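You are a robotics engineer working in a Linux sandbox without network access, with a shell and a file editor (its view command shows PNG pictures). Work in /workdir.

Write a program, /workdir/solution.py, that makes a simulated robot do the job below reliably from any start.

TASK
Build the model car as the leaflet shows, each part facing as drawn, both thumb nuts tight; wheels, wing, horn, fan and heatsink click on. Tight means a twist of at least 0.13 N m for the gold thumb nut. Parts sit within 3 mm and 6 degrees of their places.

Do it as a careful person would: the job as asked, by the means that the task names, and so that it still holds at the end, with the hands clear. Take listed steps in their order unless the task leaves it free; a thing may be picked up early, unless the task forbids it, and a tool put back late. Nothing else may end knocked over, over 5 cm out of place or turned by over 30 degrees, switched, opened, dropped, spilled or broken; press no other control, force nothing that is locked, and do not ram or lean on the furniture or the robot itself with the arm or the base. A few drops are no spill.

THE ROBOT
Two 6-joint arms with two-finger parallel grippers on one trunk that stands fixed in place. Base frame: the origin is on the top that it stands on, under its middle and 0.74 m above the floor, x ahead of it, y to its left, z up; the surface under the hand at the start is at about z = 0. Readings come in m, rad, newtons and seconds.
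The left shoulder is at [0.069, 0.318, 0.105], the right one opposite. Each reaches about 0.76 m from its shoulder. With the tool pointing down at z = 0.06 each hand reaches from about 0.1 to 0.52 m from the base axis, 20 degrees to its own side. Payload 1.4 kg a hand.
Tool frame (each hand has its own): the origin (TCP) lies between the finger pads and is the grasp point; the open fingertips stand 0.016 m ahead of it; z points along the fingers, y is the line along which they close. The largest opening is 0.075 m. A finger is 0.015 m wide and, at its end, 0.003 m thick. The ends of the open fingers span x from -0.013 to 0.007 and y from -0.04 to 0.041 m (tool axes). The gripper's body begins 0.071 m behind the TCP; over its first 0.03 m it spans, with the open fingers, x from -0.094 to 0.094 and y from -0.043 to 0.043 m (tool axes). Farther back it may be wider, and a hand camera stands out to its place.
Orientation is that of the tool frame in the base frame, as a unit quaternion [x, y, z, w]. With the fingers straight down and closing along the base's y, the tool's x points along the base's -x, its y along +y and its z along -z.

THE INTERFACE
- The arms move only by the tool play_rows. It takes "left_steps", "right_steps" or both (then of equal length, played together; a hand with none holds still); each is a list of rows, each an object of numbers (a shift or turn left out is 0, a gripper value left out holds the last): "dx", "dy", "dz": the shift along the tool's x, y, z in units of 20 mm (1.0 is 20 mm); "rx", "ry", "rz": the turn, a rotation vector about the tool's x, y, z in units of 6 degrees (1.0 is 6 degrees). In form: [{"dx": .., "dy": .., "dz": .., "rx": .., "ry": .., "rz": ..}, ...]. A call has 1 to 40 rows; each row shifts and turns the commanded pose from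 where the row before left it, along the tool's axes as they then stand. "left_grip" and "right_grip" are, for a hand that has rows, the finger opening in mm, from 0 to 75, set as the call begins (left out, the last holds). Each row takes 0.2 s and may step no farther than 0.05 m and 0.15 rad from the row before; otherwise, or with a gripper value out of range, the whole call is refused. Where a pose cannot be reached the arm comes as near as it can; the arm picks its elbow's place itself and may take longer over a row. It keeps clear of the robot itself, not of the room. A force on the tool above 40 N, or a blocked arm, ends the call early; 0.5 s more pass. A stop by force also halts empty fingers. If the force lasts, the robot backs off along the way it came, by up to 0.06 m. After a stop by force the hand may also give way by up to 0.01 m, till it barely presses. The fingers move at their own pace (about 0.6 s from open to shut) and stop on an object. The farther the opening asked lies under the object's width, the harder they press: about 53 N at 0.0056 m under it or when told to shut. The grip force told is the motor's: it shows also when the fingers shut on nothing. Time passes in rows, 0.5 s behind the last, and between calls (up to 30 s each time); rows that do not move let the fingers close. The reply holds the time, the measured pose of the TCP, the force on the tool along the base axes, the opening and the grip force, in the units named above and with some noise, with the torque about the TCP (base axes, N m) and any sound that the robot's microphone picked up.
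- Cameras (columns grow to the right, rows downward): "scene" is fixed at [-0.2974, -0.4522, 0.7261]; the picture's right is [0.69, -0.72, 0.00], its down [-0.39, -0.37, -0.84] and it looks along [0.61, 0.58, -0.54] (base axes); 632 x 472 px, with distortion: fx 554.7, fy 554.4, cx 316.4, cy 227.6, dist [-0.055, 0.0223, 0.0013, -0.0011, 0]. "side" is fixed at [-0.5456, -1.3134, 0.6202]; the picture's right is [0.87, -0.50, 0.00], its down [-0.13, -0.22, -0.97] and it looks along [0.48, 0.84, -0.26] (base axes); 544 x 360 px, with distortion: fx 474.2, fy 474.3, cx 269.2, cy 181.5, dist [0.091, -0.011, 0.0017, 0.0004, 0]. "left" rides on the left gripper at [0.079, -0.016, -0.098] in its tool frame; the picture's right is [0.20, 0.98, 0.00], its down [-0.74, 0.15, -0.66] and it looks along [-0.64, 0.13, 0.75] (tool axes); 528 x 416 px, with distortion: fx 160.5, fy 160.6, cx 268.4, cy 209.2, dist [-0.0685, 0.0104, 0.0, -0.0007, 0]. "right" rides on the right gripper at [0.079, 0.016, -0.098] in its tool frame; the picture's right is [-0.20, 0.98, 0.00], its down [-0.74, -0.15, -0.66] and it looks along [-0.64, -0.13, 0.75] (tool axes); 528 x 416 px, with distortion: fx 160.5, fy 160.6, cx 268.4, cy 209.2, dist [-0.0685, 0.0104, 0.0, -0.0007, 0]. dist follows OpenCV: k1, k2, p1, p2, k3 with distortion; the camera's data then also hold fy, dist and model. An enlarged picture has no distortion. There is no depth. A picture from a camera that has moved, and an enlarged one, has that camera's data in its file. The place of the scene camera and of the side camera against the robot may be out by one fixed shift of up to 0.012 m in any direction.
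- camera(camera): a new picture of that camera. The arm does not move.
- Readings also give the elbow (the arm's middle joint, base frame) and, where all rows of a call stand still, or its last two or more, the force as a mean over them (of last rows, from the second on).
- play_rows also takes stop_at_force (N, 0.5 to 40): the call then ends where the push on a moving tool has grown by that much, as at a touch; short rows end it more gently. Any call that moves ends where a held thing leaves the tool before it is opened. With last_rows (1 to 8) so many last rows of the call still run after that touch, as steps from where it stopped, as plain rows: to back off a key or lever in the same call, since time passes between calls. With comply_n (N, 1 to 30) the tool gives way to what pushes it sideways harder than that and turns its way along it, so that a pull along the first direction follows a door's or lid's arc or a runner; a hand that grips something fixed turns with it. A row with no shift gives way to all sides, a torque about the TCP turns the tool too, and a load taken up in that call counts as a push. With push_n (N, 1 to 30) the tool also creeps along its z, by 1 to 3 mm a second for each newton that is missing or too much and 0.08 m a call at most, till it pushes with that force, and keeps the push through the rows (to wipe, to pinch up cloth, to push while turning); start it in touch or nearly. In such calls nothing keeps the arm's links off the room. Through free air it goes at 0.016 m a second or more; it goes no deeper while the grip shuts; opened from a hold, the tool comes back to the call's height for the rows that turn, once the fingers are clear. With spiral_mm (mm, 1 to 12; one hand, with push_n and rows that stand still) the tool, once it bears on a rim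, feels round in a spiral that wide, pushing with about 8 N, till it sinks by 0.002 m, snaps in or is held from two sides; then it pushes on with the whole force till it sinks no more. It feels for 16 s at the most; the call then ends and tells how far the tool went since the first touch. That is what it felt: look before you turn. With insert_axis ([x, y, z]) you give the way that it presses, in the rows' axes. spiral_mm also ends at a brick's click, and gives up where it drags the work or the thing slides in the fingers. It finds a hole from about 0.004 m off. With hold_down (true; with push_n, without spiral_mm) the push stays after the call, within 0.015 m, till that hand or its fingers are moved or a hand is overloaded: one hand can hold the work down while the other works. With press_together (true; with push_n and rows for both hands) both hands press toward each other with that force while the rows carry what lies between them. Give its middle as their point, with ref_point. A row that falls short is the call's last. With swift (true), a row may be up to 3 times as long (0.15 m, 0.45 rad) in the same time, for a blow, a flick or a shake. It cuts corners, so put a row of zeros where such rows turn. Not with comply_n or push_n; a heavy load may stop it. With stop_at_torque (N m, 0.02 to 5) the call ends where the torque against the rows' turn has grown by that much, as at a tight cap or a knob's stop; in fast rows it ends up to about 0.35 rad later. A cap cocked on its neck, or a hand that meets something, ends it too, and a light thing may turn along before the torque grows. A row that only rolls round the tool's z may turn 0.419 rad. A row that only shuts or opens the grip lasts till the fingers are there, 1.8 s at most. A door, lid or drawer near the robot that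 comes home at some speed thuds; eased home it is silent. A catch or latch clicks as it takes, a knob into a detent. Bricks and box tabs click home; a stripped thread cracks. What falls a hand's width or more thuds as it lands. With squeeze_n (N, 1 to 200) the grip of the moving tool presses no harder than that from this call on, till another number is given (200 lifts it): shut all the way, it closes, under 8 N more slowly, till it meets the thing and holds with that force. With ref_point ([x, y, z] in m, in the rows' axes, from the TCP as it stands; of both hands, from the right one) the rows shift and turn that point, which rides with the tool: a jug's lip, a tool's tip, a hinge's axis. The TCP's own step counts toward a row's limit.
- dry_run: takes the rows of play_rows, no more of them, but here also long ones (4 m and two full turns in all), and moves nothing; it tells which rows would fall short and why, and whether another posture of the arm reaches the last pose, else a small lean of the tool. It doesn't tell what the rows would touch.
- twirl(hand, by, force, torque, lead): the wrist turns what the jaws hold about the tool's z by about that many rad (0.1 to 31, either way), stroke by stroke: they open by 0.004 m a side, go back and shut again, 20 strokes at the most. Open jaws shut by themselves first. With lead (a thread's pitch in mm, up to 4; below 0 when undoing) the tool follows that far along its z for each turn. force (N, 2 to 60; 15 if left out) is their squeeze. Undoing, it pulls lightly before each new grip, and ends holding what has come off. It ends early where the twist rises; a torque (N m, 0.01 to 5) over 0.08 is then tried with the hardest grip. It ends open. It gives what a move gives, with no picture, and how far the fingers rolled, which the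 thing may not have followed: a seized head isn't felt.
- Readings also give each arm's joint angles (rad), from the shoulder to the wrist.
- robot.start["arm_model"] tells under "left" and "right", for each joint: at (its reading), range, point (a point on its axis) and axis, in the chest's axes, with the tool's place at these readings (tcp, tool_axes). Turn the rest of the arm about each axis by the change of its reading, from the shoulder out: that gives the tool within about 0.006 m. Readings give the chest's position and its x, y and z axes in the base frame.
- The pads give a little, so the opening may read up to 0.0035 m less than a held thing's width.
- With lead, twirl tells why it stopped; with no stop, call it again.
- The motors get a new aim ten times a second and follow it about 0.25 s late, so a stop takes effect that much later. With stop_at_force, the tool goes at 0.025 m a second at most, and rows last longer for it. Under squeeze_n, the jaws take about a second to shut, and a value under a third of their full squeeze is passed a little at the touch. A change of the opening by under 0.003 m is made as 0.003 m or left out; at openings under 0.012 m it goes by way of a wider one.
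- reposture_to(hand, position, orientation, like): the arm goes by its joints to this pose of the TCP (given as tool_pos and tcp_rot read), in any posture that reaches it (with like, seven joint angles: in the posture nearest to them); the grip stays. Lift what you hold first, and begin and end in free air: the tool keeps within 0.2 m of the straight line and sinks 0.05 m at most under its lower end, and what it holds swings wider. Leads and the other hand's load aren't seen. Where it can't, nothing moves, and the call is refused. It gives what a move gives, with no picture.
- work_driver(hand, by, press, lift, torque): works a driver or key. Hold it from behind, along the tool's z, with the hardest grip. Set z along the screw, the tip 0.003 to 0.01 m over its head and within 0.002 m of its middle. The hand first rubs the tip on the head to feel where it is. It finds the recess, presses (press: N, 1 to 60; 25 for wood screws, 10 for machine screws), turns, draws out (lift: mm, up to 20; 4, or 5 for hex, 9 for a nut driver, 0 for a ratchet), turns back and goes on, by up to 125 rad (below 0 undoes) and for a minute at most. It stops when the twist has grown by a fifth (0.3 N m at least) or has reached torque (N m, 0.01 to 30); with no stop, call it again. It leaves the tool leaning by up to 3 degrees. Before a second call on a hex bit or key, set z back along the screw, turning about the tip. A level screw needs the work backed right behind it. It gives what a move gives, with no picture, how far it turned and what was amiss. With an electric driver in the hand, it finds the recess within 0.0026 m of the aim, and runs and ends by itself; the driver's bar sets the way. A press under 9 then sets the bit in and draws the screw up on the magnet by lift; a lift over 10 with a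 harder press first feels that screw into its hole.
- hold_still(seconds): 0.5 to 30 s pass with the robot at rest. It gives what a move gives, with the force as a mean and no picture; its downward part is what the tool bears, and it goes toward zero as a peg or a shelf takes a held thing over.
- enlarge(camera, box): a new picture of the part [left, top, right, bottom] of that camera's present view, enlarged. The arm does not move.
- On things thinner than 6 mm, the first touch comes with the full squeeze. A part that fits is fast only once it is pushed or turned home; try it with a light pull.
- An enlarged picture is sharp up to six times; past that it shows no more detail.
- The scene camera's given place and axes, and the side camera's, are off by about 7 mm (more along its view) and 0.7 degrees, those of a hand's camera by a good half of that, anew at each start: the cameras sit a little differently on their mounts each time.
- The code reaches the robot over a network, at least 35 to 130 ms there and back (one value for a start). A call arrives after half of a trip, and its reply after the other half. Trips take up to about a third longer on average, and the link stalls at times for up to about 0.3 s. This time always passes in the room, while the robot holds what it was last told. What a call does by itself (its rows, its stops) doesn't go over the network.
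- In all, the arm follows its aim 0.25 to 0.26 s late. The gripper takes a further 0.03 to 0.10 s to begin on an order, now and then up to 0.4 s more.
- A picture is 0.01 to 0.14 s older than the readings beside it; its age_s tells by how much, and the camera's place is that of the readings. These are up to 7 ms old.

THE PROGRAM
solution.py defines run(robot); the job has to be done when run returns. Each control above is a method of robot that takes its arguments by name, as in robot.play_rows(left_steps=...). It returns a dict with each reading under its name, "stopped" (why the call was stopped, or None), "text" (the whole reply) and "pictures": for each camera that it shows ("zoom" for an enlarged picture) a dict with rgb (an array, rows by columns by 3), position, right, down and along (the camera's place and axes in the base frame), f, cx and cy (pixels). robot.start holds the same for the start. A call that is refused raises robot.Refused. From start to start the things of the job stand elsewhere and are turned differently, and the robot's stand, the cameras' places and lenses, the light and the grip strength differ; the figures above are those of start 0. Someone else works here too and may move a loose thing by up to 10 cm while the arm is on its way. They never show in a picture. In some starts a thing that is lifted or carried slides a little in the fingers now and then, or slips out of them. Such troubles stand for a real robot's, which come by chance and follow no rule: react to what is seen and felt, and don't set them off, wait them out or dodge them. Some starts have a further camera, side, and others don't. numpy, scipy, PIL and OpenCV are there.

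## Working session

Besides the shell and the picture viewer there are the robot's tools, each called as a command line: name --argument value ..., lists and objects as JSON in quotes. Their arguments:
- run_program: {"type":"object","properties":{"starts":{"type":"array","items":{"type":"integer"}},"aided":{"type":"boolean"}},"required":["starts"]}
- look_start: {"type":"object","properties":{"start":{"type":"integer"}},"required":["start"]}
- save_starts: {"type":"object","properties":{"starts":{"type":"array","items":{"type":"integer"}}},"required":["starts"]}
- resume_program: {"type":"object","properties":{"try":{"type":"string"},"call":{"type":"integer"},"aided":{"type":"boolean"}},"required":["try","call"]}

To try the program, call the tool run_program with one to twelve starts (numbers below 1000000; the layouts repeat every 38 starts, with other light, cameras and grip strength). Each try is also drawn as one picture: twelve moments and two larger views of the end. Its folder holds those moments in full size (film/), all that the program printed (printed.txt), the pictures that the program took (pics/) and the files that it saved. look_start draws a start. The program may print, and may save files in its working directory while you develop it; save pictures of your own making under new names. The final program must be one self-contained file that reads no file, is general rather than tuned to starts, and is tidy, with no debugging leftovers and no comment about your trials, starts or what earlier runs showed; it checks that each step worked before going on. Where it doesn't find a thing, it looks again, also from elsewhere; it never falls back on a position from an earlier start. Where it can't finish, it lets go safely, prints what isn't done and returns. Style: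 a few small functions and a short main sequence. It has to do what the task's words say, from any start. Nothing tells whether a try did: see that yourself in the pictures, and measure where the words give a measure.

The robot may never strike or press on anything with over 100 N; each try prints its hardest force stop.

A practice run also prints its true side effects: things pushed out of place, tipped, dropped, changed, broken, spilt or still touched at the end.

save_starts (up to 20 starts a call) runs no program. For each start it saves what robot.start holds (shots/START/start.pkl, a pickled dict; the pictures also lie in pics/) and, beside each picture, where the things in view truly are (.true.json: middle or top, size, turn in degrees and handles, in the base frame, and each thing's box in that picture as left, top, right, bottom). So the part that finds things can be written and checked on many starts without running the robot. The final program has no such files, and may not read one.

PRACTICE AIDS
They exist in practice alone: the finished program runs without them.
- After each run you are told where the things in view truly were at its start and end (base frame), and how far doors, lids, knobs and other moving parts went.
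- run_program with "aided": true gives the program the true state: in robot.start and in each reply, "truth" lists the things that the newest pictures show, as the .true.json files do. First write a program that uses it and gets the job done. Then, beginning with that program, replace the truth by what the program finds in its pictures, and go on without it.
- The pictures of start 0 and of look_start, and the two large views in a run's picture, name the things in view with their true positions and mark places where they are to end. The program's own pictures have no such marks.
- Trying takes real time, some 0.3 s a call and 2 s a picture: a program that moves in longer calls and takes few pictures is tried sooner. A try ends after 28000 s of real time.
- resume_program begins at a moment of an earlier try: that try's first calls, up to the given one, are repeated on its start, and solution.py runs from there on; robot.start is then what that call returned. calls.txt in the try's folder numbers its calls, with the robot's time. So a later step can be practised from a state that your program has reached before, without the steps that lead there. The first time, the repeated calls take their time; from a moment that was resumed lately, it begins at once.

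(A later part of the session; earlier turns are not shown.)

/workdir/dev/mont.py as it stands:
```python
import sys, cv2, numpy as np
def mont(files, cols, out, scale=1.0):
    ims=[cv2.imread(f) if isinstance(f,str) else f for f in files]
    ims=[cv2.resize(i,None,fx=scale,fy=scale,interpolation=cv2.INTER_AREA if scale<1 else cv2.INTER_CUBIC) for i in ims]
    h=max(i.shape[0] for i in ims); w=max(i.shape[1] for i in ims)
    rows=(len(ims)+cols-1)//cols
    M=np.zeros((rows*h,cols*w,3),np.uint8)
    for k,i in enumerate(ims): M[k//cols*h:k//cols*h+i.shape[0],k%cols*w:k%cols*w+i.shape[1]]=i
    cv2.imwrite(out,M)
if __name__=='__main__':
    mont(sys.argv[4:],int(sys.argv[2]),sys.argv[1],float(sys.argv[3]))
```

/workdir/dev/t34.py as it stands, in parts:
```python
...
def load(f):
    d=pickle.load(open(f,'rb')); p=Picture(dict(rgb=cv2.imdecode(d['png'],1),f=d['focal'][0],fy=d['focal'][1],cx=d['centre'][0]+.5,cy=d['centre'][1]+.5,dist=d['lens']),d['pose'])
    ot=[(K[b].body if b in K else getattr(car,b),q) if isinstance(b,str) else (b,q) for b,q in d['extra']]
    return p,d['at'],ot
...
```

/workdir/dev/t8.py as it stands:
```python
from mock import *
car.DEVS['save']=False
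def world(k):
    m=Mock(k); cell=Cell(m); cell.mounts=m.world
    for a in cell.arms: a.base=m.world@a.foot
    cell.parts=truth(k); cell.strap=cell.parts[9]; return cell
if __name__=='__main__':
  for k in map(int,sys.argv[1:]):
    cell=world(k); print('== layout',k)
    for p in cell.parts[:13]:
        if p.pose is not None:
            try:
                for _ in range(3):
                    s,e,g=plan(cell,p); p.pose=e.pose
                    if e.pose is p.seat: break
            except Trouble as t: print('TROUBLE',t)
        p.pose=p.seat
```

```bash
cd /workdir; export X="suspect\|\] view \|sight \|CMP\|in hand\|settle\|direct\|look strap\|gripped 1[56]\|crept\|rake [012]"; N=40 dev/at 047_start164 60 800; grep CMP runs/047_start164/log.txt | cut -c1-100; echo; N=30 dev/at 047_start156 300 700
```

```text
[355] stroke battery left 57.5 push [28.28 -28.28 0. ] entry [-31.26 -73.64 0. ] grasp [0. 60.85 15.26] axis [-0.39 -0.92 0. ] hand [0.08 0.
[355] dislodge battery inf 57.5
[373] PUSHED? 0.0 [0. 0. 0. 0. 0. 0.]
[374] look battery [0.43 0.43 0.29] [0.05 -2.74 -0.44 -0.3 -0. 0.01] at [52.23 -162.45 -0.44 -0.12 -0.37 142.76]
[374] rake look [0. 0. 0.]
[407] drag battery left 45.52 push [34.64 20. 0. ] z [0.13 0.48 -0.87]
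[407] stroke battery left 42.06 push [17.32 -10. 0. ] entry [-60. -103.92 0. ] grasp [0. 60.85 15.26] axis [-0.5 -0.87 0. ] hand [0.1 0.18 -
[407] dislodge battery inf 42.06
[427] PUSHED? 0.0 [0. 0. 0. 0. 0. 0.]
[428] look battery [0. -0.03] [0. 0. 0. 0. 0. -0.] at [67.85 -174.12 0. 0. 0. 161.6 ]
[428] rake look [0. 0. 0.]
[454] dislodge battery 11.21 inf
[454] plan battery left total 12.39 [-135.76 -361.7 ] way [28.19 -10.26 40. ] width 46.0 tilt 3.0 skew 0.0 cost 11.7
[461] look battery [0.62 0.62 0.53] [2.37 -1.17 -0.56 0.11 -0.13 -0.08] at [77.64 -177.71 -0.56 0.08 -0.16 -25.77]
[466] look battery [0.64 0.64 0.51] [-0.13 -0.23 0.24 -0.03 0. -0.07] at [77.43 -177.86 -0.32 0.04 -0.15 -25.84]
[472] gripped 45.5 of 46.0 opening 54.0 [-0.04 -0.88 -0.62]
[773] TROUBLE the fan is nowhere to be seen 
[773] END ['fan']
[355 t486 c78] CMP servo [ 1.28  1.25 -1.48] 1.09
[355 t486 c78] CMP receiver [-2.4  -1.53  1.29] 0.75
[355 t486 c78] CMP speed controller [-0.47 -0.42 -0.67] 0.08
[355 t486 c78] CMP motor [-4.2  -1.44  1.51] 1.2
[355 t486 c78] CMP battery [-1.41 -0.72 -0.06] 0.39
[355 t486 c78] CMP fan MISSING []
[355 t486 c78] CMP horn [-0.7  -0.46 -1.06] 0.36
[355 t486 c78] CMP heatsink [-1.69 -0.56  0.91] 0.22
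[355 t486 c78] CMP bumper [-1.73 -0.1  -2.07] 0.96
[355 t486 c78] CMP thumb nut [0.33 2.34 1.2 ] 0.08
[355 t486 c78] CMP thumb nut [-1.75  0.64 -1.55] 3.92
[355 t486 c78] CMP wing [-1.38 -1.03  1.18] 0.22

[301] gripped 39.1 of 40.0 opening 64.0 [0.25 -0.46 -2.1 ]
[310] dislodge receiver inf inf
[310] plan thumb nut left total 7.91 [-262.88 187.1 ] way [0. 0. 38.] width 22.0 tilt 12.0 skew 0.0 cost 3.67
[312] barred
[312] plan thumb nut left total 7.91 [-299.38 241.58] way [0. 0. 38.] width 22.0 tilt 12.0 skew 0.0 cost 3.67
[319] look thumb nut [0.53 0.53 0.47] [0.64 0.35 0.07 -0.15 -0.28 -0.27] at [107.92 202.15 0.07 -0.11 -0.3 18.64]
[328] look thumb nut [0.49 0.47 0.47] [0.8 -0.57 -1.33 0.06 -0.31 -0.4 ] at [108.87 201.86 -1.25 0. -0.6 18.24]
[333] gripped 20.6 of 22.0 opening 46.0 [-0.03 0.49 -0.55]
[335] slid? 0.57 0.58 [-0.55 -0.33 -1.4 -0.37 4.64 0.13]
[343] dislodge receiver inf inf
[343] plan horn left total 8.98 [-219.09 -58.04] way [0. 0. 38.] width 16.0 tilt 0.0 skew 0.0 cost 4.51
[348] look horn [0.56 0.57 0.55] [-1.47 2.41 -0.62 0.03 0.01 0.05] at [-45.03 324.38 -0.62 0.02 0.02 50.64]
[356] look horn [0.57 0.57 0.53] [0.11 0.05 0.18 0.13 0.02 -0.16] at [-45. 324.5 -0.44 0.13 0.1 50.47]
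[362] gripped 14.7 of 16.0 opening 40.0 [-0.07 0.08 -2.23]
[364] slid? 0.55 0.58 [1.28 0. -1.02 0.4 -2.92 0.7 ]
[371] dislodge receiver inf inf
[371] TROUBLE the hands can't get at the receiver 
[371] drag speed controller left 51.22 push [-51.96 30. 0. ] z [0.67 -0. -0.74]
[371] stroke speed controller left 54.21 push [-28.28 28.28 0. ] entry [0. 0. 0.] grasp [0. 57. 13.] axis [-0. 0. 1.] hand [0.71 -0.71 0. ]
[371] dislodge speed controller inf 51.22
[375] look speed controller [0.43 0.43 0.33] [1.47 -0.65 0.4 -0.02 -0.05 -0.42] at [247.24 247.19 0.4 -0.02 -0.05 -0.28]
[378] pressed [-0.14 0.56 -4.64]
[380] dragged [-49.51 30.83 -5.05] [-51.96 30. 0. ]
[389] dislodge speed controller 11.02 inf
[389] plan speed controller left total 12.62 [-173.52 182.7 ] way [0. 0. 38.] width 49.0 tilt 33.0 skew 30.0 cost 11.96
[395] look speed controller [0.55 0.55 0.51] [0.23 0.87 -0.74 0.04 0.18 0.28] at [199.79 278.76 -0.74 0.04 0.18 0.36]
[402] look speed controller [0.5 0.51 0.49] [0.69 0.77 1.24 0.39 -0.33 -0.31] at [200.47 279.54 0.5 0.43 -0.16 0.05]
[413] gripped 50.1 of 49.0 opening 57.0 [-0.05 -0.89 0.34]
[414] askew 0.55 [-0.01 -0.16 -0.12 0.17 -0.32 -179.48] 30.0
[415] slid? 0.57 0.61 [-0.18 -0.05 0.12 -0.06 0.06 -0.24]
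```

```bash
cd /workdir/dev; cat real.py t36.py t35.py t38.py; cat mock.py | head -40
```

```text
"""Layouts with the truth, filled up with what surveys found."""
from t8 import *
import glob,os
def real(k):
    cell=world(k); f=f'/tmp/lay{k}.pkl'
    if not os.path.exists(f):
        found=[]
        for g in sorted(glob.glob('/workdir/runs/*/ck*survey.pkl'),reverse=True):
            if int(g.split('_start')[1].split('/')[0].split('_')[0])%38==k:
                try: found+=[(p.name,p.pose) for p in pickle.load(open(g,'rb')).parts if p.pose is not None and p.slot is None]
                except Exception as e: pass
        pickle.dump(found,open(f,'wb'))
    found=pickle.load(open(f,'rb'))
    for p in cell.parts:
        if p.pose is None:
            for n,q in found:
                if n==p.name and all(o.pose is None or o.name!=n or gap(o.pose,q)[0]>25 for o in cell.parts): p.pose=shift(*q[:2,3])@turn('z',np.arctan2(q[1,0],q[0,0])); break
    cell.busy=cell.arms[0]; return cell
if __name__=='__main__':
  car.log=lambda *a:None
  for k in range(*map(int,sys.argv[1].split(':'))):
    cell=real(k); out=[]
    for p in cell.parts:
        if p.slot is not None: continue
        if p.pose is None: out.append(p.name[:4]+'?'); continue
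        if hemmed_in(cell,p):
            c0=grasp_cost(cell,p); p.find_grasps(SKEWS if len(p.folds)<5 else [0],3); c=grasp_cost(cell,p); p.find_grasps([0],12)
            if c>16: out.append(f'{p.name[:4]}({p.middle[0]:.0f},{p.middle[1]:.0f},{np.degrees(np.arctan2(p.pose[1,0],p.pose[0,0])):.0f}) {c:.0f}')
    print(k,chassis_at(k),*out,flush=True)
from real import *
def draw(cell,title,extra=()):
    im=np.full((520,440,3),255,np.uint8); P=lambda p:np.c_[(p[:,0]+450)*.5,(520-p[:,1])*.5].astype(np.int32)
    def body(b,q,c):
        for s in b.solids: cv2.polylines(im,[cv2.convexHull(P(carry(q,s.corners)))],True,c,1)
    for b,q in cell.scene(cell.arms[0])[1:8]: body(b,q,(170,170,170))
    for p in cell.parts:
        if p.pose is not None: body(p.body,p.pose,(0,0,220) if p.slot is None and hemmed_in(cell,p) else (0,130,0))
    for b,q,c in extra: body(b,q,c)
    cv2.putText(im,title,(3,20),0,.7,(0,0,0),2); return im
if __name__=='__main__':
    car.log=lambda *a:None
    ims=[draw(real(int(k)),k) for k in sys.argv[1:]]
    while len(ims)%4: ims.append(ims[0]*0)
    cv2.imwrite('/tmp/a.png',np.vstack([np.hstack(ims[i:i+4]) for i in range(0,len(ims),4)]))
# pre-pass simulation with ideal execution
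from real import *
import time
car.log=lambda *a:None
def fake_move(cell,p,aside):
    s,e=plan(cell,p,aside); out.append(f'{p.name[:4]}>'+(f'k{abs(s.skew)*57.3:.0f}' if s.skew else '')+(f'w{norm(s.way[1][:2]):.0f}' if len(s.way)>2 else '')); p.pose=e.pose
def fake_drag(cell,p,push,*a): out.append(f'{p.name[:4]}:drag{p.middle[:2].round()}{push[:2].round()}'); p.next=shift(*push)@p.pose
def fake_rake(cell,p,push,s,e): out.append(f"{p.name[:4]}:rake{p.middle[:2].round()}{push[:2].round()}ax{abs(e.pose[2,1]):.1f},{abs(e.pose[:3,1]@unit(push)):.1f}"); p.next=shift(*push)@p.pose
def fake_survey(cell,w,near=None):
    for p in w: p.pose=p.next
car.move=fake_move; car.drag=fake_drag; car.rake=fake_rake; car.survey=fake_survey; car.recover=lambda c:None
car.print=lambda t:str(t) and out.append('!!'+str(t).replace('no grasp takes the ','').replace(' to its seat',''))
car.checkpoint=lambda *a:None
if __name__=='__main__':
 for k in (map(int,sys.argv[1:]) if ':' not in sys.argv[1] else range(*map(int,sys.argv[1].split(':')))):
    t=time.time(); out=[]; cell=real(k)
    for p in cell.parts:
        if p.slot is None and p.pose is not None: persist(cell,p,True)
    print(k,round(time.time()-t),*out,'LEFT',[p.name for p in cell.parts if p.slot is None and p.pose is not None and hemmed_in(cell,p)],flush=True)
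from real import *
from devrun import why
from collections import Counter
names={id(TABLE):'TABLE',id(CHASSIS):'CHASSIS',id(RACKS):'RACKS',id(ROD_RACK):'ROD_RACK',id(ROOM):'ROOM',id(TRUNK):'TRUNK',id(FOOT):'FOOT'}
def dbg(cell,p):
    strap=cell.strap; scene=cell.scene(cell.arms[0],p,strap)[1:]; skin=carry(p.pose,p.skin); starts=departures(cell,strap)
    for s in starts: print(s.arm.name,'grasps',np.isfinite(s.costs).sum(),[(g[1,3].round(),np.degrees(np.arcsin(g[1,2])).round(),g[2,0].round(1)*0+np.sign(g[1,0]*g[2,2]-g[2,0]*g[1,2])) for g in strap.grasps[np.isfinite(s.costs)]][:0])
    O=outlets(cell,p,strap); print('outlets',[(round(c),tuple(q[:2].round().astype(int).tolist())) for c,q in O[:14]],len(O))
    res=[]; n=Counter()
    for (c,push),(cl,*st) in itertools.product(O,stances()):
        f=stroke(scene,skin,strap,push,*st); n['all']+=1
        if not f: continue
        n['blade']+=1
        for s in starts:
            a=s.arm; m=np.isfinite(s.costs); G=(f[0]@strap.folds[:,None]@strap.grasps[m]).reshape(-1,4,4)
            if not len(G): continue
            Q=np.array([a.joints(shift(*o)@G) for o in along(f[1],25)]); ok=~np.isnan(Q[...,0]).any(0)
            if not ok.any(): continue
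            n['reach']+=1; sc=cell.scene(a,strap); R=a.room(Q[:,ok],sc,17); i=R.min((0,2)).argmax(); k,b=np.unravel_index(R[:,i].argmin(),R[:,i].shape)
            res.append((R[:,i].min(),push,f[0],G[ok][i],Q[k,ok][i],b,k,a,sc))
    print(n)
    for r,push,pose,g,q,b,k,a,sc in sorted(res,key=lambda r:-r[0])[:5]:
        e=sc[np.argmin([a.room(q,[e],17)[b] for e in sc])]; print(round(r,1),push.round(),'axis',pose[:3,1].round(1),'hand',g[:3,2].round(1),'step',k,a.balls[b,:3] if b<len(a.balls) else 'arm',names.get(id(e[0]),getattr(e[0],'name','other')),np.degrees(q).round())
if __name__=='__main__':
    cell=real(30); dbg(cell,cell.parts[0])
    car.log=print; print(plan_stroke(cell,cell.parts[0])[0])
"""Ideal robot without contacts, for shaking out crashes."""
from starts import *
import car
class Mock:
    class Refused(Exception): pass
    def __init__(s,k,render=True):
        s.start=pickle.load(open(f'/workdir/shots/{k}/start.pkl','rb')); s.r=dict(s.start); s.world=shift(*-chassis_at(k),0)
        s.arms={n:Arm(s,n) for n in ('left','right')}; s.parts=truth(k); s.render=render
        for a in s.arms.values(): a.base=s.world@a.foot
    def play_rows(s,**o):
        for n,a in s.arms.items():
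            if n+'_steps' in o:
                T=a.reading
                for r in o[n+'_steps']:
                    v=np.array([r[k] for k in ('dx','dy','dz','rx','ry','rz')])*np.repeat([20,rad(6)],3); assert norm(v[:3])<50 and norm(v[3:])<.15+(.27 if norm(v[:5])<1e-6 else 0),v
                    T=T@motion(v)
                a.reading=T; a.q=solve(T); a.width=o.get(n+'_grip',a.width); q=a.q*a.sign+[0,0,0,0,np.pi/2,0]
                s.r=dict(s.r); s.r[n+'_joint angles']=np.insert(q,2,0); s.r[n+'_tool_pos']=(a.foot@T)[:3,3]/1000; s.r[n+'_width']=a.width/1000; s.r['time_s']+=.8+.2*len(o[n+'_steps']); s.r['text']=''
        return s.r
    def shot(s,n,d):
        a=s.arms[n]; p=Picture(d,a.tool@a.mount); h,w=d['rgb'].shape[:2]; uv=np.mgrid[:h:2,:w:2][::-1].reshape(2,-1).T+.5
        sc=[(TABLE,HERE),(CHASSIS,HERE),(RACKS,HERE),(Body(fingers(a.width,'black')),a.tool)]+[(q.body,q.pose) for q in s.parts if q.pose is not None]
        _,pa,no=cast(sc,p.pose[:3,3],p.rays(uv)); names,i=np.unique(pa,return_inverse=True)
        c=np.nan_to_num(np.array([PAINTS[x] for x in names],float),nan=110)[i]*(.7+.3*no[:,2:]+.1*no[:,:1])
        return dict(d,rgb=cv2.resize(c.reshape(h//2,w//2,3).astype(np.uint8),(w,h)))
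    def camera(s,camera): return dict(pictures={camera:s.shot(camera,s.start['pictures'][camera]) if camera in s.arms else s.start['pictures'][camera]})
    def enlarge(s,camera,box):
        d=s.start['pictures'][camera]; z=528/(box[2]-box[0]); e=dict(rgb=d['rgb'],f=d['f']*z,cx=(d['cx']-box[0])*z,cy=(d['cy']-box[1])*z)
        return dict(pictures=dict(zoom=s.shot(camera,e)))
def truth(k):
    parts=kit(); c=chassis_at(k); T=list(L[str(k%38)])
    for p in parts:
        if p.slot is not None: p.pose=p.slot; continue
        t=[t for t in T if t['name'].endswith(p.name)]
        if t:
            t=t[0]; T.remove(t); m=p.body.middle; p.pose=shift(*(np.array(t['centre'][:2])*1000-c),0)@turn('z',rad(t.get('turn',t.get('yaw',0))+90))@shift(-m[0],-m[1])
    return parts
```

```bash
cd /workdir/dev; export OMP_NUM_THREADS=1; rm -f /tmp/lay*.pkl; python3 t36.py 4 7 12 24 26 35 5 14 | tail -3; (python3 real.py 0:19 > /tmp/r0.txt &  python3 real.py 19:38 > /tmp/r1.txt; wait); cat /tmp/r0.txt /tmp/r1.txt
```

```text
0 [390. 230.]
1 [390.  30.]
2 [390.  30.]
3 [390. -70.]
4 [390. 230.] rece(102,326,4) inf spee(247,250,180) inf heat(-45,-120,18) inf thum?
5 [390. 330.] thum(-5,98,-4) inf
6 [390. 130.]
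7 [390.  30.] rece(-27,167,-163) inf horn(-77,-43,-80) inf heat(26,-148,-179) inf
8 [390. 380.]
9 [390. 280.]
10 [390. 430.] rece(193,400,156) inf spee(46,447,114) inf bump(44,155,-74) inf thum(149,299,65) inf
11 [390. 230.]
12 [290. 380.] batt(52,-164,143) inf fan?
13 [390. 280.]
14 [390. -70.] horn(-6,-99,-34) inf
15 [390.  30.] moto(220,-263,75) 22
16 [390. 130.]
17 [390. 280.]
18 [390.  30.] thum(-32,-174,-59) inf
19 [390. -70.] horn? thum(22,153,42) inf
20 [390. 280.]
21 [390. -70.]
22 [390. 330.] thum(14,167,0) inf
23 [390.  30.]
24 [390.  30.] horn(72,104,-58) inf heat(208,-245,164) inf
25 [390. 230.] bump(-58,151,-107) inf
26 [290. 330.] horn(22,-132,-53) inf
27 [340. 330.]
28 [390. 230.] horn(-18,137,149) inf
29 [390. 230.] spee(8,169,-116) inf bump(126,457,173) inf
30 [390. -70.] serv(274,228,-43) inf thum(-52,-125,64) inf
31 [390. -70.] thum(-26,-140,112) inf
32 [340. 380.]
33 [340. -20.] heat(-23,-137,1) inf thum(-27,134,2) inf
34 [390. 230.] horn(-11,128,-106) inf heat?
35 [390. 130.] horn? thum(-37,116,-128) inf
36 [390.  30.] heat(-32,-169,-136) inf
37 [390.  30.] thum?
```

View /tmp/a.png

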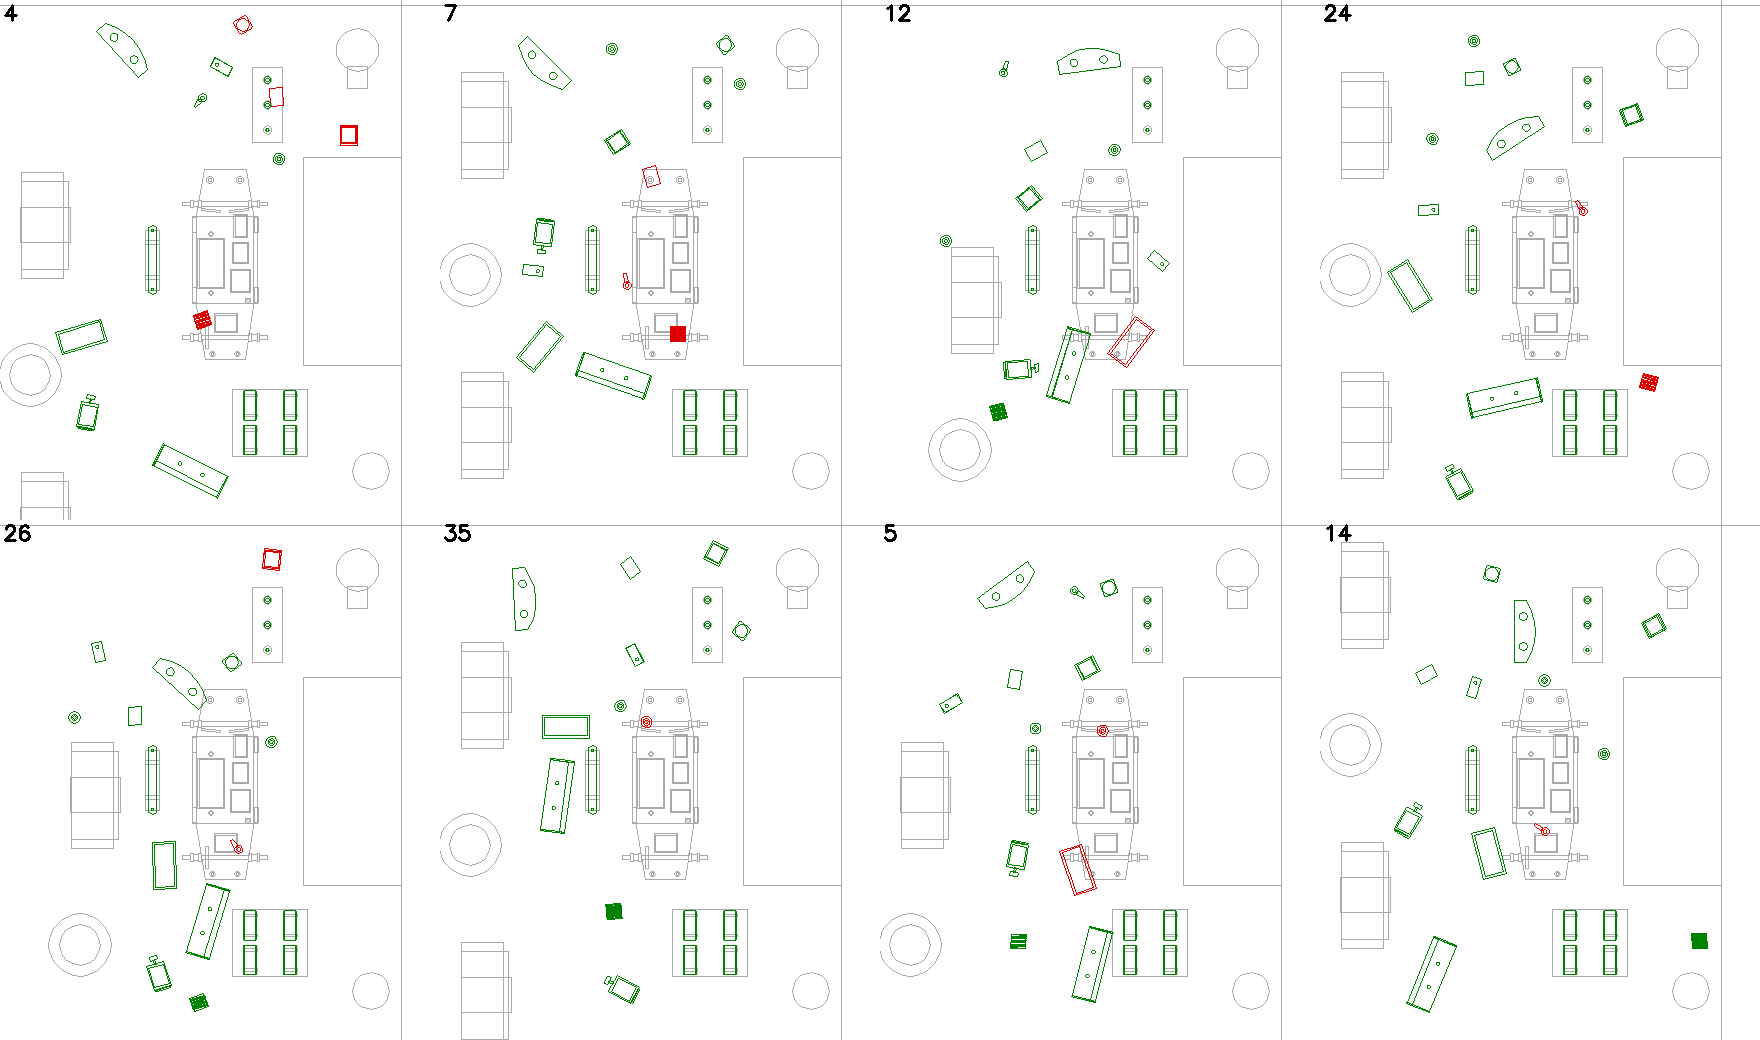

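```bash
cd /workdir; grep CMP runs/047_start178/log.txt runs/047_start156/log.txt | cut -c12-110 | awk '{$2="";$3="";print}' ; grep "suspect.*\(fan\|receiver\)" runs/047_start178/log.txt | grep "'fan', 0.[2-9]" | cut -c1-200; grep "suspect yellow" runs/047_start156/log.txt | cut -c1-200 | head; python3 - <<E
import json,glob
for k in (4,12,35,19,34,37):
    t={}
    for f in glob.glob(f'/workdir/shots/{k}/*.true.json')+glob.glob(f'/workdir/shots/{k}/pics/*.true.json'):
        d=json.load(open(f)); d=d if isinstance(d,list) else d.get('things',d)
        for x in d: t[x['name'],tuple(round(v*1000) for v in x.get('centre',x.get('top',[0])))]=1
    print(k,[(a[-9:],b) for a,b in t if any(n in a for n in ('receiver','fan','horn','nut','heatsink'))])
E
```

```text
art178/log.txt:[203   CMP servo [-0.6 1.09 -0.8 ] 1.01
art178/log.txt:[203   CMP receiver [-1.63 1.03 1.01] 1.35
art178/log.txt:[203   CMP speed controller [0.05 1.39 1.78] 0.37
art178/log.txt:[203   CMP motor [-0.03 -0.7 0.12] 0.84
art178/log.txt:[203   CMP battery [-0.47 -0.74 -0.04] 0.22
art178/log.txt:[203   CMP fan [ -39.32 -337.76 1.22] 27.15
art178/log.txt:[203   CMP horn no truth [ 27.07 -138.8 -1.78]
art178/log.txt:[203   CMP heatsink [ 0.11 -0.06 -1.66] 0.49
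art178/log.txt:[203   CMP bumper [ 0.39 1.71 -0.87] 0.62
art178/log.txt:[203   CMP thumb nut [-0.45 -0.39 2.02] 0.18
art178/log.txt:[203   CMP thumb nut [ 0.1 -1.58 2. ] 0.45
art178/log.txt:[203   CMP wing [-10.05 3.1 0.08] 179.39
art156/log.txt:[287   CMP servo [ 1.91 -0.79 -1.86] 0.19
art156/log.txt:[287   CMP receiver no truth [102.3 326.35 5.21]
art156/log.txt:[287   CMP speed controller [-1.17 -2.19 -2. ] 0.28
art156/log.txt:[287   CMP motor [-1.26 -2.72 1.55] 0.56
art156/log.txt:[287   CMP battery [-1.52 -1.34 -0.82] 0.31
art156/log.txt:[287   CMP fan [ 0.85 -1.42 -0.4 ] 2.54
art156/log.txt:[287   CMP horn [ 2.71 -0.16 -1.13] 0.41
art156/log.txt:[287   CMP heatsink [-2.69 -2.09 -0.51] 0.72
art156/log.txt:[287   CMP bumper [ 1.6 -0.18 -0.4 ] 0.55
art156/log.txt:[287   CMP thumb nut MISSING [array([108., 202.])]
art156/log.txt:[287   CMP thumb nut [-0.53 -0.4 -0.55] 5.1
art156/log.txt:[287   CMP wing [-0.43 -0.32 -0.08] 0.45
[60 t87 c13]   suspect dark [ -46.65 -113.54    8.  ] [('servo', 0.0), ('fan', 0.39), ('bumper', 0.05)] [ -25.34 -102.76    1.22    0.05    0.16   10.85]
[55 t79 c10]   suspect yellow [-273.66 -272.56    8.  ] [('receiver', 0.0), ('motor', 0.41), ('thumb nut', 0.01)] [-275.32 -314.29    1.52    0.29    0.09  -99.51]
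[77 t104 c20]   suspect yellow [ -1.23 156.47   8.  ] [('receiver', 0.01), ('thumb nut', 0.01)] [  6.13 136.83   2.16   0.05   0.01  -9.47]
[78 t104 c21]   suspect yellow [101.24 212.44   8.  ] [('receiver', 0.0), ('thumb nut', 0.47)] [107.42 201.61  -0.55   0.02   0.37 -11.09]
[94 t117 c27]   suspect yellow [-299.24  108.75    8.  ] [('receiver', 0.0), ('thumb nut', 0.0)] [-294.07   96.73   -0.27    0.03    0.     90.32]
[109 t131 c32]   suspect yellow [-307.96  105.3     8.  ] [('receiver', 0.0), ('thumb nut', 0.01)] [-298.14  109.55   -0.26   -0.03   -0.05    0.05]
[114 t138 c33]   suspect yellow [227.69 217.32   8.  ] [('receiver', 0.03), ('thumb nut', 0.02)] [319.01 233.59  -0.74   0.06  -0.02 119.1 ]
[115 t138 c33]   suspect yellow [268.48 213.45   8.  ] [('receiver', 0.09), ('thumb nut', 0.03)] [313.35 221.3   -0.54  -0.03   0.02  -0.86]
[124 t153 c34]   suspect yellow [  21.33 -155.43    8.  ] [('receiver', 0.05), ('thumb nut', 0.09)] [  22.04 -143.5     0.89    0.02    0.21    2.35]
[142 t188 c36]   suspect yellow [-257.33 -279.44    8.  ] [('receiver', 0.0), ('thumb nut', 0.0)] [-269.51 -286.7    -0.16   -0.01   -0.05    4.05]
[158 t216 c39]   suspect yellow [116.09 279.16   8.  ] [('receiver', 0.2), ('thumb nut', 0.0)] [103.14 287.44  -0.63   0.     0.01  -1.48]
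4 [(' heatsink', (345, 110, 9)), ('ring horn', (340, 548, 6)), ('oling fan', (426, 700, 6)), ('thumb nut', (498, 432, 7))]
12 [(' receiver', (152, 598, 9)), (' heatsink', (77, 76, 9)), ('ring horn', (89, 762, 6)), ('thumb nut', (-28, 418, 7)), ('thumb nut', (309, 600, 7))]
35 [(' receiver', (321, 554, 9)), (' heatsink', (288, -133, 9)), ('oling fan', (543, 428, 6)), ('thumb nut', (301, 278, 7)), ('thumb nut', (353, 246, 7))]
19 [(' receiver', (238, 307, 9)), (' heatsink', (216, -284, 9)), ('oling fan', (136, 137, 6)), ('thumb nut', (412, 83, 7)), ('thumb nut', (307, -27, 7))]
34 [(' receiver', (354, 602, 9)), ('ring horn', (379, 358, 6)), ('oling fan', (286, 406, 6)), ('thumb nut', (153, 354, 7)), ('thumb nut', (131, 457, 7))]
37 [(' receiver', (197, 266, 9)), (' heatsink', (502, -396, 9)), ('ring horn', (487, 172, 6)), ('oling fan', (250, 386, 6)), ('thumb nut', (467, 65, 7))]
```

```bash
cd /workdir; ls runs/047_start156/ | grep -i "receiver_0.[2-9].*jpg"; ls runs/047_start178 | grep "jpg" | grep "fan_0.[3-9]\|wing"; python3 dev/mont.py /tmp/a.png 3 1 $(ls runs/047_start156/*receiver_0.[2-9]*.jpg | head -2) $(ls runs/047_start178/*fan_0.[3-9]*.jpg | head -1) $(ls runs/047_start178/*wing*.jpg | tail -3)
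```

```text
v074_yellow_receiver_0.20.jpg
v076_yellow_receiver_0.36.jpg
v013_lime_wing_0.33.jpg
v018_dark_fan_0.39.jpg
v121_look_wing.jpg
```

View /tmp/a.png

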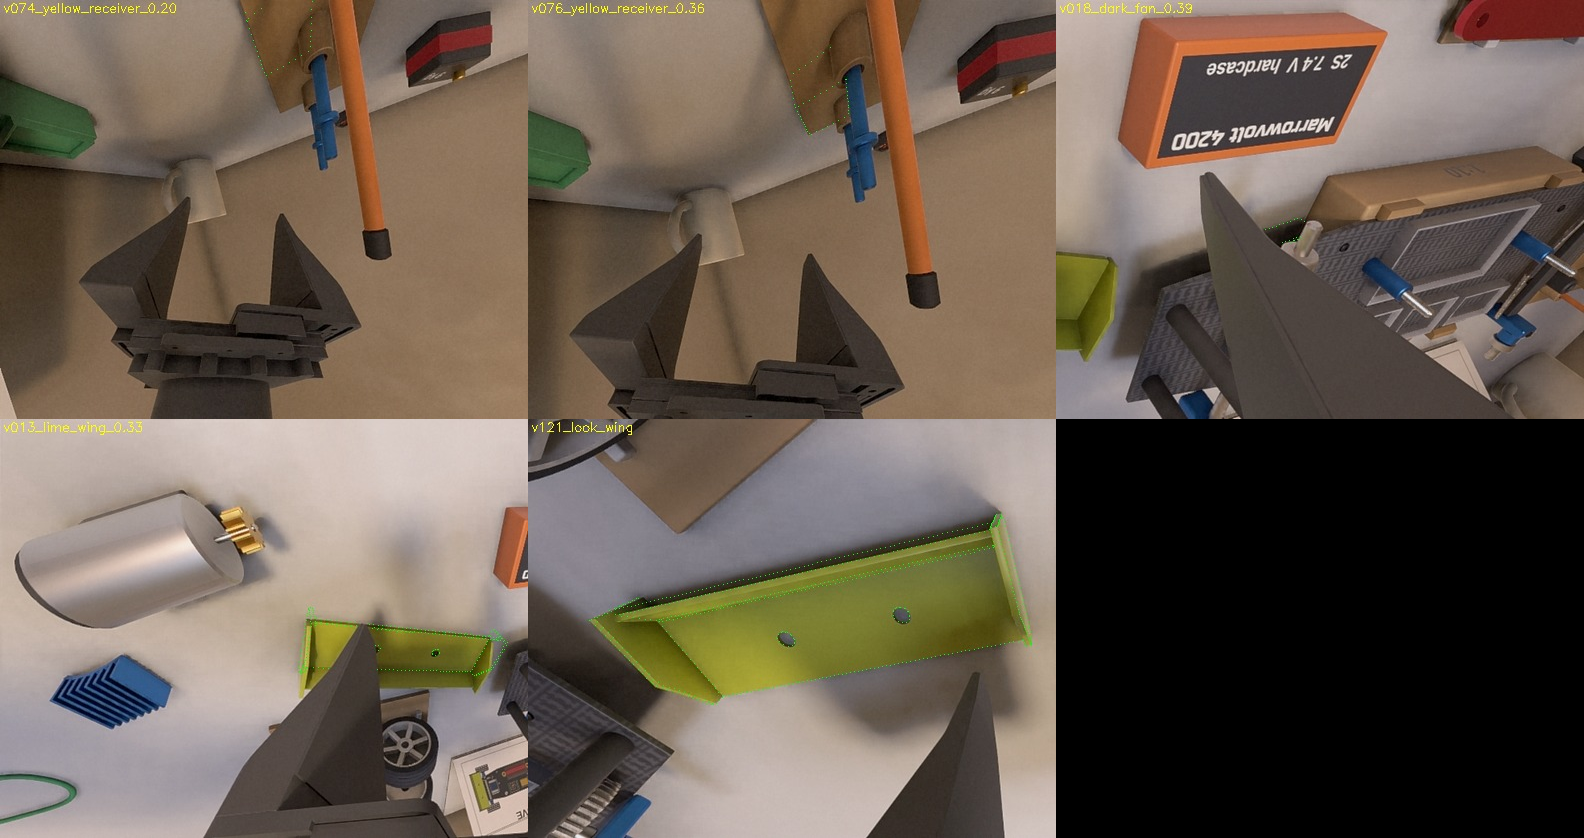

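```bash
cd /workdir; for r in 164:fan 187:horn 156:receiver; do echo == $r; grep "suspect" runs/047_start${r%:*}/log.txt | grep "'${r#*:}'" | sed 's/  */ /g; s/\[ /[/g; s/ t[0-9]* c[0-9]*\]/]/' | awk '{print}' | cut -c1-120 | tail -22; grep "\] view" runs/047_start${r%:*}/log.txt | tail -3 | cut -c1-100; done; cat dev/src/40_vision.py | sed -n 1,175p
```

```text
== 164:fan
[737] suspect orange [-30.4 135.74 8. ] [('fan', 0.01)] [-9.35 123.31 0.53 0.01 0. 15.41]
[738] suspect dark [-45.12 -125.63 8. ] [('fan', 0.0)] [-48.05 -116.73 -0.03 -0.02 -0.31 12.55]
[739] suspect dark [-44.26 133.55 8. ] [('fan', 0.01)] [-38.62 108.81 -1.12 0.14 -0.08 42.82]
[743] suspect orange [-53.74 95. 8. ] [('fan', 0.11)] [-8.84 108.63 0.24 -0.18 0.08 91.79]
[744] suspect orange [-28.77 106.27 8. ] [('fan', 0.01)] [-2.87 128.53 -0.56 -0.02 0.08 78.47]
[745] suspect orange [-25.13 131.42 8. ] [('fan', 0.01)] [-1.95 125.55 0.65 0.27 0. -11.5 ]
[746] suspect orange [-33.69 94.41 8. ] [('fan', 0.06)] [-4.31 119.08 -0.49 -0.02 -0.01 80.45]
[747] suspect dark [-70.24 117.95 8. ] [('fan', 0.01)] [-38.46 105.63 2.51 0.15 -0.09 6.08]
[748] suspect dark [-26.19 104.06 8. ] [('fan', 0.01)] [-0.26 128.59 -1.02 -0.02 0.01 66.8 ]
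[752] suspect orange [-51.04 100.48 8. ] [('fan', 0.0)] [-18.73 108.4 3.37 0. -0.05 88.46]
[753] suspect orange [-28.12 137.75 8. ] [('fan', 0.0)] [-15.14 133.32 0.51 -0.04 0.37 71.19]
[754] suspect dark [-39.17 132.52 8. ] [('fan', 0.0)] [-8.79 129.47 -1.82 0.04 0.09 28.84]
[758] suspect orange [-57.95 93.7 8. ] [('fan', 0.0)] [-40.2 94.61 -0.3 0.1 0.04 24.12]
[759] suspect orange [-38.47 96.33 8. ] [('fan', 0.0)] [-32.07 112.58 1.81 0.09 -0.14 71.43]
[760] suspect dark [-45.52 133.12 8. ] [('fan', 0.0)] [-30.54 123.64 -0.71 -0.06 0.08 6.37]
[764] suspect orange [-60.83 92.87 8. ] [('fan', 0.0)] [-26.44 114.58 0.22 0.04 0.1 25.54]
[765] suspect orange [-27.32 102.96 8. ] [('fan', 0.0)] [-0.53 128.89 -4.22 0.18 0.13 47.07]
[766] suspect dark [-38.52 133.31 8. ] [('fan', 0.0)] [-4.29 129. -2.29 0.04 0.22 18.39]
[770] suspect orange [-35.86 123.2 8. ] [('fan', 0.0)] 
[771] suspect orange [-14.29 134.82 8. ] [('fan', 0.0)] 
[772] suspect dark [-178.48 126.99 8. ] [('fan', 0.0)] 
[773] suspect dark [-42.47 126.75 8. ] [('fan', 0.0)] 
[760 t1021 c165] view left 111 0.59 3 ['fan']
[766 t1025 c167] view left 115 0.45 1 ['fan']
[773 t1029 c168] view left 125 0.01 1 ['fan']
== 187:horn
[191] suspect purple [-87.09 -510.05 8. ] [('horn', 0.0)] 
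[192] suspect purple [-67.7 -513.33 8. ] [('horn', 0.0)] 
[211] suspect purple [-80.93 -506.61 8. ] [('horn', 0.02)] [-77.93 -512.28 -0.97 0.31 -0.07 -166.2 ]
[265] suspect purple [-78.79 -510.01 8. ] [('horn', 0.0)] 
[269] suspect purple [-92.36 -513.1 8. ] [('horn', 0.0)] 
[289] suspect purple [-84.92 -509.03 8. ] [('horn', 0.0)] [-83.04 -511.1 -0.53 -0.01 0.03 12.76]
[567 t916 c130] view left 151 0.41 1481 []
[599 t965 c136] view left 178 0.41 1492 []
[640 t1015 c144] view left 127 0.4 1481 []
== 156:receiver
[55] suspect yellow [-273.66 -272.56 8. ] [('receiver', 0.0), ('motor', 0.41), ('thumb nut', 0.01)] [-275.32 -314.29 1.5
[77] suspect yellow [-1.23 156.47 8. ] [('receiver', 0.01), ('thumb nut', 0.01)] [6.13 136.83 2.16 0.05 0.01 -9.47]
[78] suspect yellow [101.24 212.44 8. ] [('receiver', 0.0), ('thumb nut', 0.47)] [107.42 201.61 -0.55 0.02 0.37 -11.09]
[94] suspect yellow [-299.24 108.75 8. ] [('receiver', 0.0), ('thumb nut', 0.0)] [-294.07 96.73 -0.27 0.03 0. 90.32]
[109] suspect yellow [-307.96 105.3 8. ] [('receiver', 0.0), ('thumb nut', 0.01)] [-298.14 109.55 -0.26 -0.03 -0.05 0.05
[114] suspect yellow [227.69 217.32 8. ] [('receiver', 0.03), ('thumb nut', 0.02)] [319.01 233.59 -0.74 0.06 -0.02 119.1
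[115] suspect yellow [268.48 213.45 8. ] [('receiver', 0.09), ('thumb nut', 0.03)] [313.35 221.3 -0.54 -0.03 0.02 -0.86]
[124] suspect yellow [21.33 -155.43 8. ] [('receiver', 0.05), ('thumb nut', 0.09)] [22.04 -143.5 0.89 0.02 0.21 2.35]
[142] suspect yellow [-257.33 -279.44 8. ] [('receiver', 0.0), ('thumb nut', 0.0)] [-269.51 -286.7 -0.16 -0.01 -0.05 4.0
[158] suspect yellow [116.09 279.16 8. ] [('receiver', 0.2), ('thumb nut', 0.0)] [103.14 287.44 -0.63 0. 0.01 -1.48]
[159] suspect yellow [225.27 220.05 8. ] [('receiver', 0.0), ('thumb nut', 0.0)] [219.05 224.31 -0.4 -0.04 0.13 -0.39]
[160] suspect yellow [116.28 298.67 8. ] [('receiver', 0.36), ('thumb nut', 0.0)] [102.3 326.35 5.21 0.17 -0.15 3.84]
[589 t768 c131] view right 118 0.13 20 ['thumb nut']
[597 t780 c132] view left 161 0.29 22 []
[639 t846 c138] view left 171 0.48 1539 []
# ---------------------------------------------------------------- pictures

GAMMA = 1.6


def logarithm(tones):
    return np.log(tones ** (1 / GAMMA) + 15)


class Picture:
    """One picture with its lens and the camera's pose in the world."""

    def __init__(self, data, pose):
        self.pose, self.lens = pose, np.array(data.get("dist", np.zeros(5)), float)
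        self.focal = np.array([data["f"], data.get("fy", data["f"])])
        self.centre = np.array([data["cx"], data["cy"]]) - 0.5
        self.rgb, self.size, self.blurred = data["rgb"], np.array(data["rgb"].shape[1::-1]), (None, None)

    def pixels(self, points):
        local = (points - self.pose[:3, 3]) @ self.pose[:3, :3]
        flat = local[..., :2] / np.maximum(local[..., 2:], 1)
        if self.lens.any():
            (k1, k2, p1, p2, _), r2 = self.lens, (flat ** 2).sum(-1, keepdims=True)
            flat = flat * (1 + k1 * r2 + k2 * r2 ** 2 + 2 * (flat @ [p2, p1])[..., None]) + r2 * [p2, p1]
        return np.clip(flat * self.focal + self.centre, -1e4, 1e4)

    def rays(self, pixels):
        matrix = np.r_[np.c_[np.diag(self.focal), self.centre], [[0, 0, 1]]]
        flat = cv2.undistortPointsIter(np.reshape(pixels, (-1, 1, 2)).astype(float), matrix, self.lens, None, None,
                                       (cv2.TERM_CRITERIA_COUNT, 20, 0))[:, 0]
        return np.c_[flat, np.ones(len(flat))] @ self.pose[:3, :3].T

    def on_level(self, pixels, height):
        rays = self.rays(pixels)
        return self.pose[:3, 3] + rays * (height - self.pose[2, 3]) / np.minimum(rays[:, 2:], -1e-3)

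    def inside(self, pixels, border=2):
        return ((pixels > border) & (pixels < self.size - 1 - border)).all(-1)

    def tones(self, blur=0.6):
        if self.blurred[0] != blur:
            self.blurred = blur, cv2.GaussianBlur(self.rgb.astype(np.float32) ** GAMMA, (0, 0), blur)
        return self.blurred[1]


def sample(image, pixels):
    pixels = pixels.astype(np.float32)
    return cv2.remap(image, pixels[..., 0], pixels[..., 1], cv2.INTER_LINEAR, borderMode=cv2.BORDER_REPLICATE)


def edge_points(body, eye, spacing):
    """Points and tangents, in the body's frame, along the edges that face the eye; and how far a fillet sets each back."""
    ends, insets = [], []
    for solid in body.solids:
        facing = (solid.normals @ eye > solid.levels)[solid.sides]
        brink = facing[:, 0] != facing[:, 1]
        shown = np.where(solid.smooth, brink, facing.any(1))
        ends.append(solid.ends[shown])
        insets.append(np.zeros((shown.sum(), 3)))
        if solid.fillet:
            corner = solid.normals[solid.sides[shown]].sum(1)
            aside = np.cross(*(ends[-1] - eye).swapaxes(0, 1))
            out = np.where(brink[shown, None], aside * (aside * corner).sum(1, keepdims=True), corner)
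            insets[-1] = solid.fillet * (unit(out) - 2 * corner / (corner ** 2).sum(1, keepdims=True))
    ends, insets = np.concatenate(ends), np.concatenate(insets)
    spans = ends[:, 1] - ends[:, 0]
    marks = np.r_[0, np.cumsum(norm(spans, axis=1) / norm(ends.mean(1) - eye, axis=1))]
    places = np.arange(spacing / 2, marks[-1], spacing)
    k = np.searchsorted(marks, places) - 1
    return ends[k, 0] + spans[k] * ((places - marks[k]) / np.diff(marks)[k])[:, None], unit(spans[k]), insets[k]


class Outline:
    """The edges that a thing at some pose should show in a picture, and the change of colour across each."""

    def __init__(self, picture, body, pose, others=(), spacing=4.0):
        eye = picture.pose[:3, 3]
        local, tangents, insets = edge_points(body, carry(inv(pose), [eye])[0], spacing / picture.focal[0])
        keep = picture.inside(picture.pixels(carry(pose, local)), 4)
        local, tangents, insets = local[keep], tangents[keep] @ pose[:3, :3].T, insets[keep]
        rays = carry(pose, local) - eye
        aside = unit(np.cross(rays, tangents)) * norm(rays, axis=1)[:, None] / picture.focal[0]
        scene = [(body, pose), *others]
        reach, paints, normals = (np.split(part, 3) for part in cast(scene, eye, np.r_[rays, rays + aside, rays - aside]))
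        change = contrast(paints[1], paints[2])
        alike = ((normals[1] * normals[2]).sum(1) > 0.8) & (paints[1] == paints[2])
        keep = (reach[0] > 1 - 0.4 / norm(rays, axis=1)) & ~alike
        keep &= (np.minimum(reach[1], reach[2]) > 1 - 12 / norm(rays, axis=1)) & (paints[1] != "skip") & (paints[2] != "skip")
        self.picture, self.local, self.change = picture, (local + insets)[keep], change[keep]
        points, plain = carry(pose, self.local), ~self.change.any(1)
        self.pixels, self.counts = picture.pixels(points), np.where(plain, min(1, 0.6 * (~plain).sum() / (plain.sum() + 1) + 0.1), 1)
        along = unit(picture.pixels(points + 0.1 * tangents[keep]) - self.pixels)[:, ::-1] * (1, -1)
        self.normals = along * np.sign(((picture.pixels(points + aside[keep]) - self.pixels) * along).sum(1))[:, None]

    def offsets(self, pose):
        """How far each edge lies from its first place, across itself, with the thing at that pose."""
        return ((self.picture.pixels(carry(pose, self.local)) - self.pixels) * self.normals).sum(-1)

    def peaks(self, pitch, half=9):
        """Where across each edge, in steps of so many pixels, the picture has one like it, and how clearly."""
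        places = np.arange(-half - 1, half + 2) * pitch
        lines = self.pixels[:, None] + self.normals[:, None] * places[:, None]
        tones, side = self.picture.tones(0.6 * pitch), self.normals[:, None, ::-1] * (pitch, -pitch)
        tones = sum(sample(tones, lines + k * side) for k in (-1, 0, 1)) / 3
        slope = logarithm(tones[:, 2:]) - logarithm(tones[:, :-2])
        strength, steep = self.strength(slope) * self.picture.inside(lines[:, 1:-1], 1), norm(tones[:, 2:] - tones[:, :-2], axis=2)
        before, here, after = steep[:, :-2], steep[:, 1:-1], steep[:, 2:]
        top = (here > before) & (here >= after)
        nudge = np.where(top, (after - before) / (2 * (2 * here - before - after) + 1e-9), 0)
        return places[2:-2] + nudge * pitch, top * clearness(strength[:, 1:-1])

    def strength(self, slope):
        expected = np.maximum(np.einsum("nsc,nc->ns", slope, self.change), 0)
        return np.where(self.change.any(1)[:, None], expected, 0.6 * norm(slope, axis=2))


def clearness(strength):
    return strength ** 2 / (strength ** 2 + 0.15 ** 2)


def contrast(paints, other_paints):
    """The direction in which the colour changes between paints; zero where it can't be told."""
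    names, index = np.unique(np.r_[paints, other_paints], return_inverse=True)
    first, second = np.split(np.log(np.array([PAINTS[name] for name in names], float).reshape(-1, 3) + 15)[index], 2)
    light = (first - second).mean(1, keepdims=True)
    change = np.nan_to_num(first - second - np.clip(light, -0.5, 0.5))
    return unit(change) * (norm(change, axis=1, keepdims=True) > 0.2)


def fit(picture, body, pose, prior, others=(), pitches=(2, 1), spacing=4.0):
    """Moves a thing till its edges match the picture. Gives its pose, what the picture tells about each
    small motion in its own frame, and the share of edges that were found."""
    guess, trust, told, share = pose, inv(prior), np.zeros((6, 6)), 0.0
    probes = np.diag([0.1] * 3 + [0.001] * 3)
    for pitch in pitches:
        outline = Outline(picture, body, pose, others, spacing * max(1, pitch / 2))
        if len(outline.local) < 12:
            return guess, np.zeros((6, 6)), 0.0
        places, weights = outline.peaks(pitch)
        slopes = (outline.offsets(pose @ motion(probes)) / probes.diagonal()[:, None]).T
        noise = max(1, outline.counts.sum() / 25) * (0.5 * pitch) ** 2
        for width in pitch * np.array([4, 3, 3, 2, 2, 1.5, 1.5, 1, 1, 0.8, 0.8]):
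            misses = places - outline.offsets(pose)[:, None]
            votes = weights * np.exp(-0.5 * (misses / width) ** 2)
            votes *= outline.counts[:, None] / (votes.sum(1, keepdims=True) + 0.15)
            told = slopes.T @ (slopes * votes.sum(1, keepdims=True)) / noise
            pull = slopes.T @ (votes * misses).sum(1) / noise - trust @ step_of(inv(guess) @ pose)
            pose = pose @ motion(np.linalg.solve(told + trust, pull))
        share = np.average((weights * (np.abs(misses) < 1.2 * pitch)).max(1), weights=outline.counts)
    return pose, told, share


def search(picture, body, poses, radius, others=()):
    """Slides a thing level, by up to that radius, from each of these poses to where its edges match best."""
    eye, middle = picture.pose[:3, 3], body.middle
    ray = carry(poses[0], [middle])[0] - eye
    scale = picture.focal[0] / max(ray @ picture.pose[:3, 2], 0.6 * norm(ray))
    pitch = np.clip(scale * max(radius / 12, np.median(body.high - body.low) / 25), 1, 24)
    tones = cv2.resize(logarithm(picture.tones(0.7 * pitch)), None, fx=1 / pitch, fy=1 / pitch, interpolation=cv2.INTER_AREA)
    slopes = np.pad(np.gradient(2 * tones, axis=(1, 0)), ((0, 0), (16, 16), (16, 16), (0, 0)))
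    half = min(14, int(radius * scale / pitch) + 1)
    steps = np.array(list(itertools.product(range(-half, half + 1), repeat=2)))
    found = []
    for pose in poses:
        outline = Outline(picture, body, pose, others, 2.5 * pitch)
        if len(outline.local) >= 12:
            u, v = ((outline.pixels[:, None] + 0.5) // pitch + steps + 16).astype(int).transpose(2, 0, 1)
            slope = slopes[0, v, u] * outline.normals[:, :1, None] + slopes[1, v, u] * outline.normals[:, 1:, None]
            scores = np.average(clearness(outline.strength(slope)), 0, outline.counts)
            point = carry(pose, [middle])
            there = picture.on_level(picture.pixels(point) + pitch * steps[scores.argmax()], point[0, 2])
            found.append((scores.max(), shift(*(there - point)[0]) @ pose))
    return sorted(found, key=lambda entry: -entry[0])
```

```bash
cd /workdir; python3 dev/mont.py /tmp/a.png 4 0.85 $(ls runs/047_start164/*orange_fan*.jpg | tail -14 | head -7) $(ls runs/047_start187/*purple*.jpg | head -3) $(ls runs/047_start156/*yellow*.jpg | sed -n '2p;8p')
```

```text
(no output)
```

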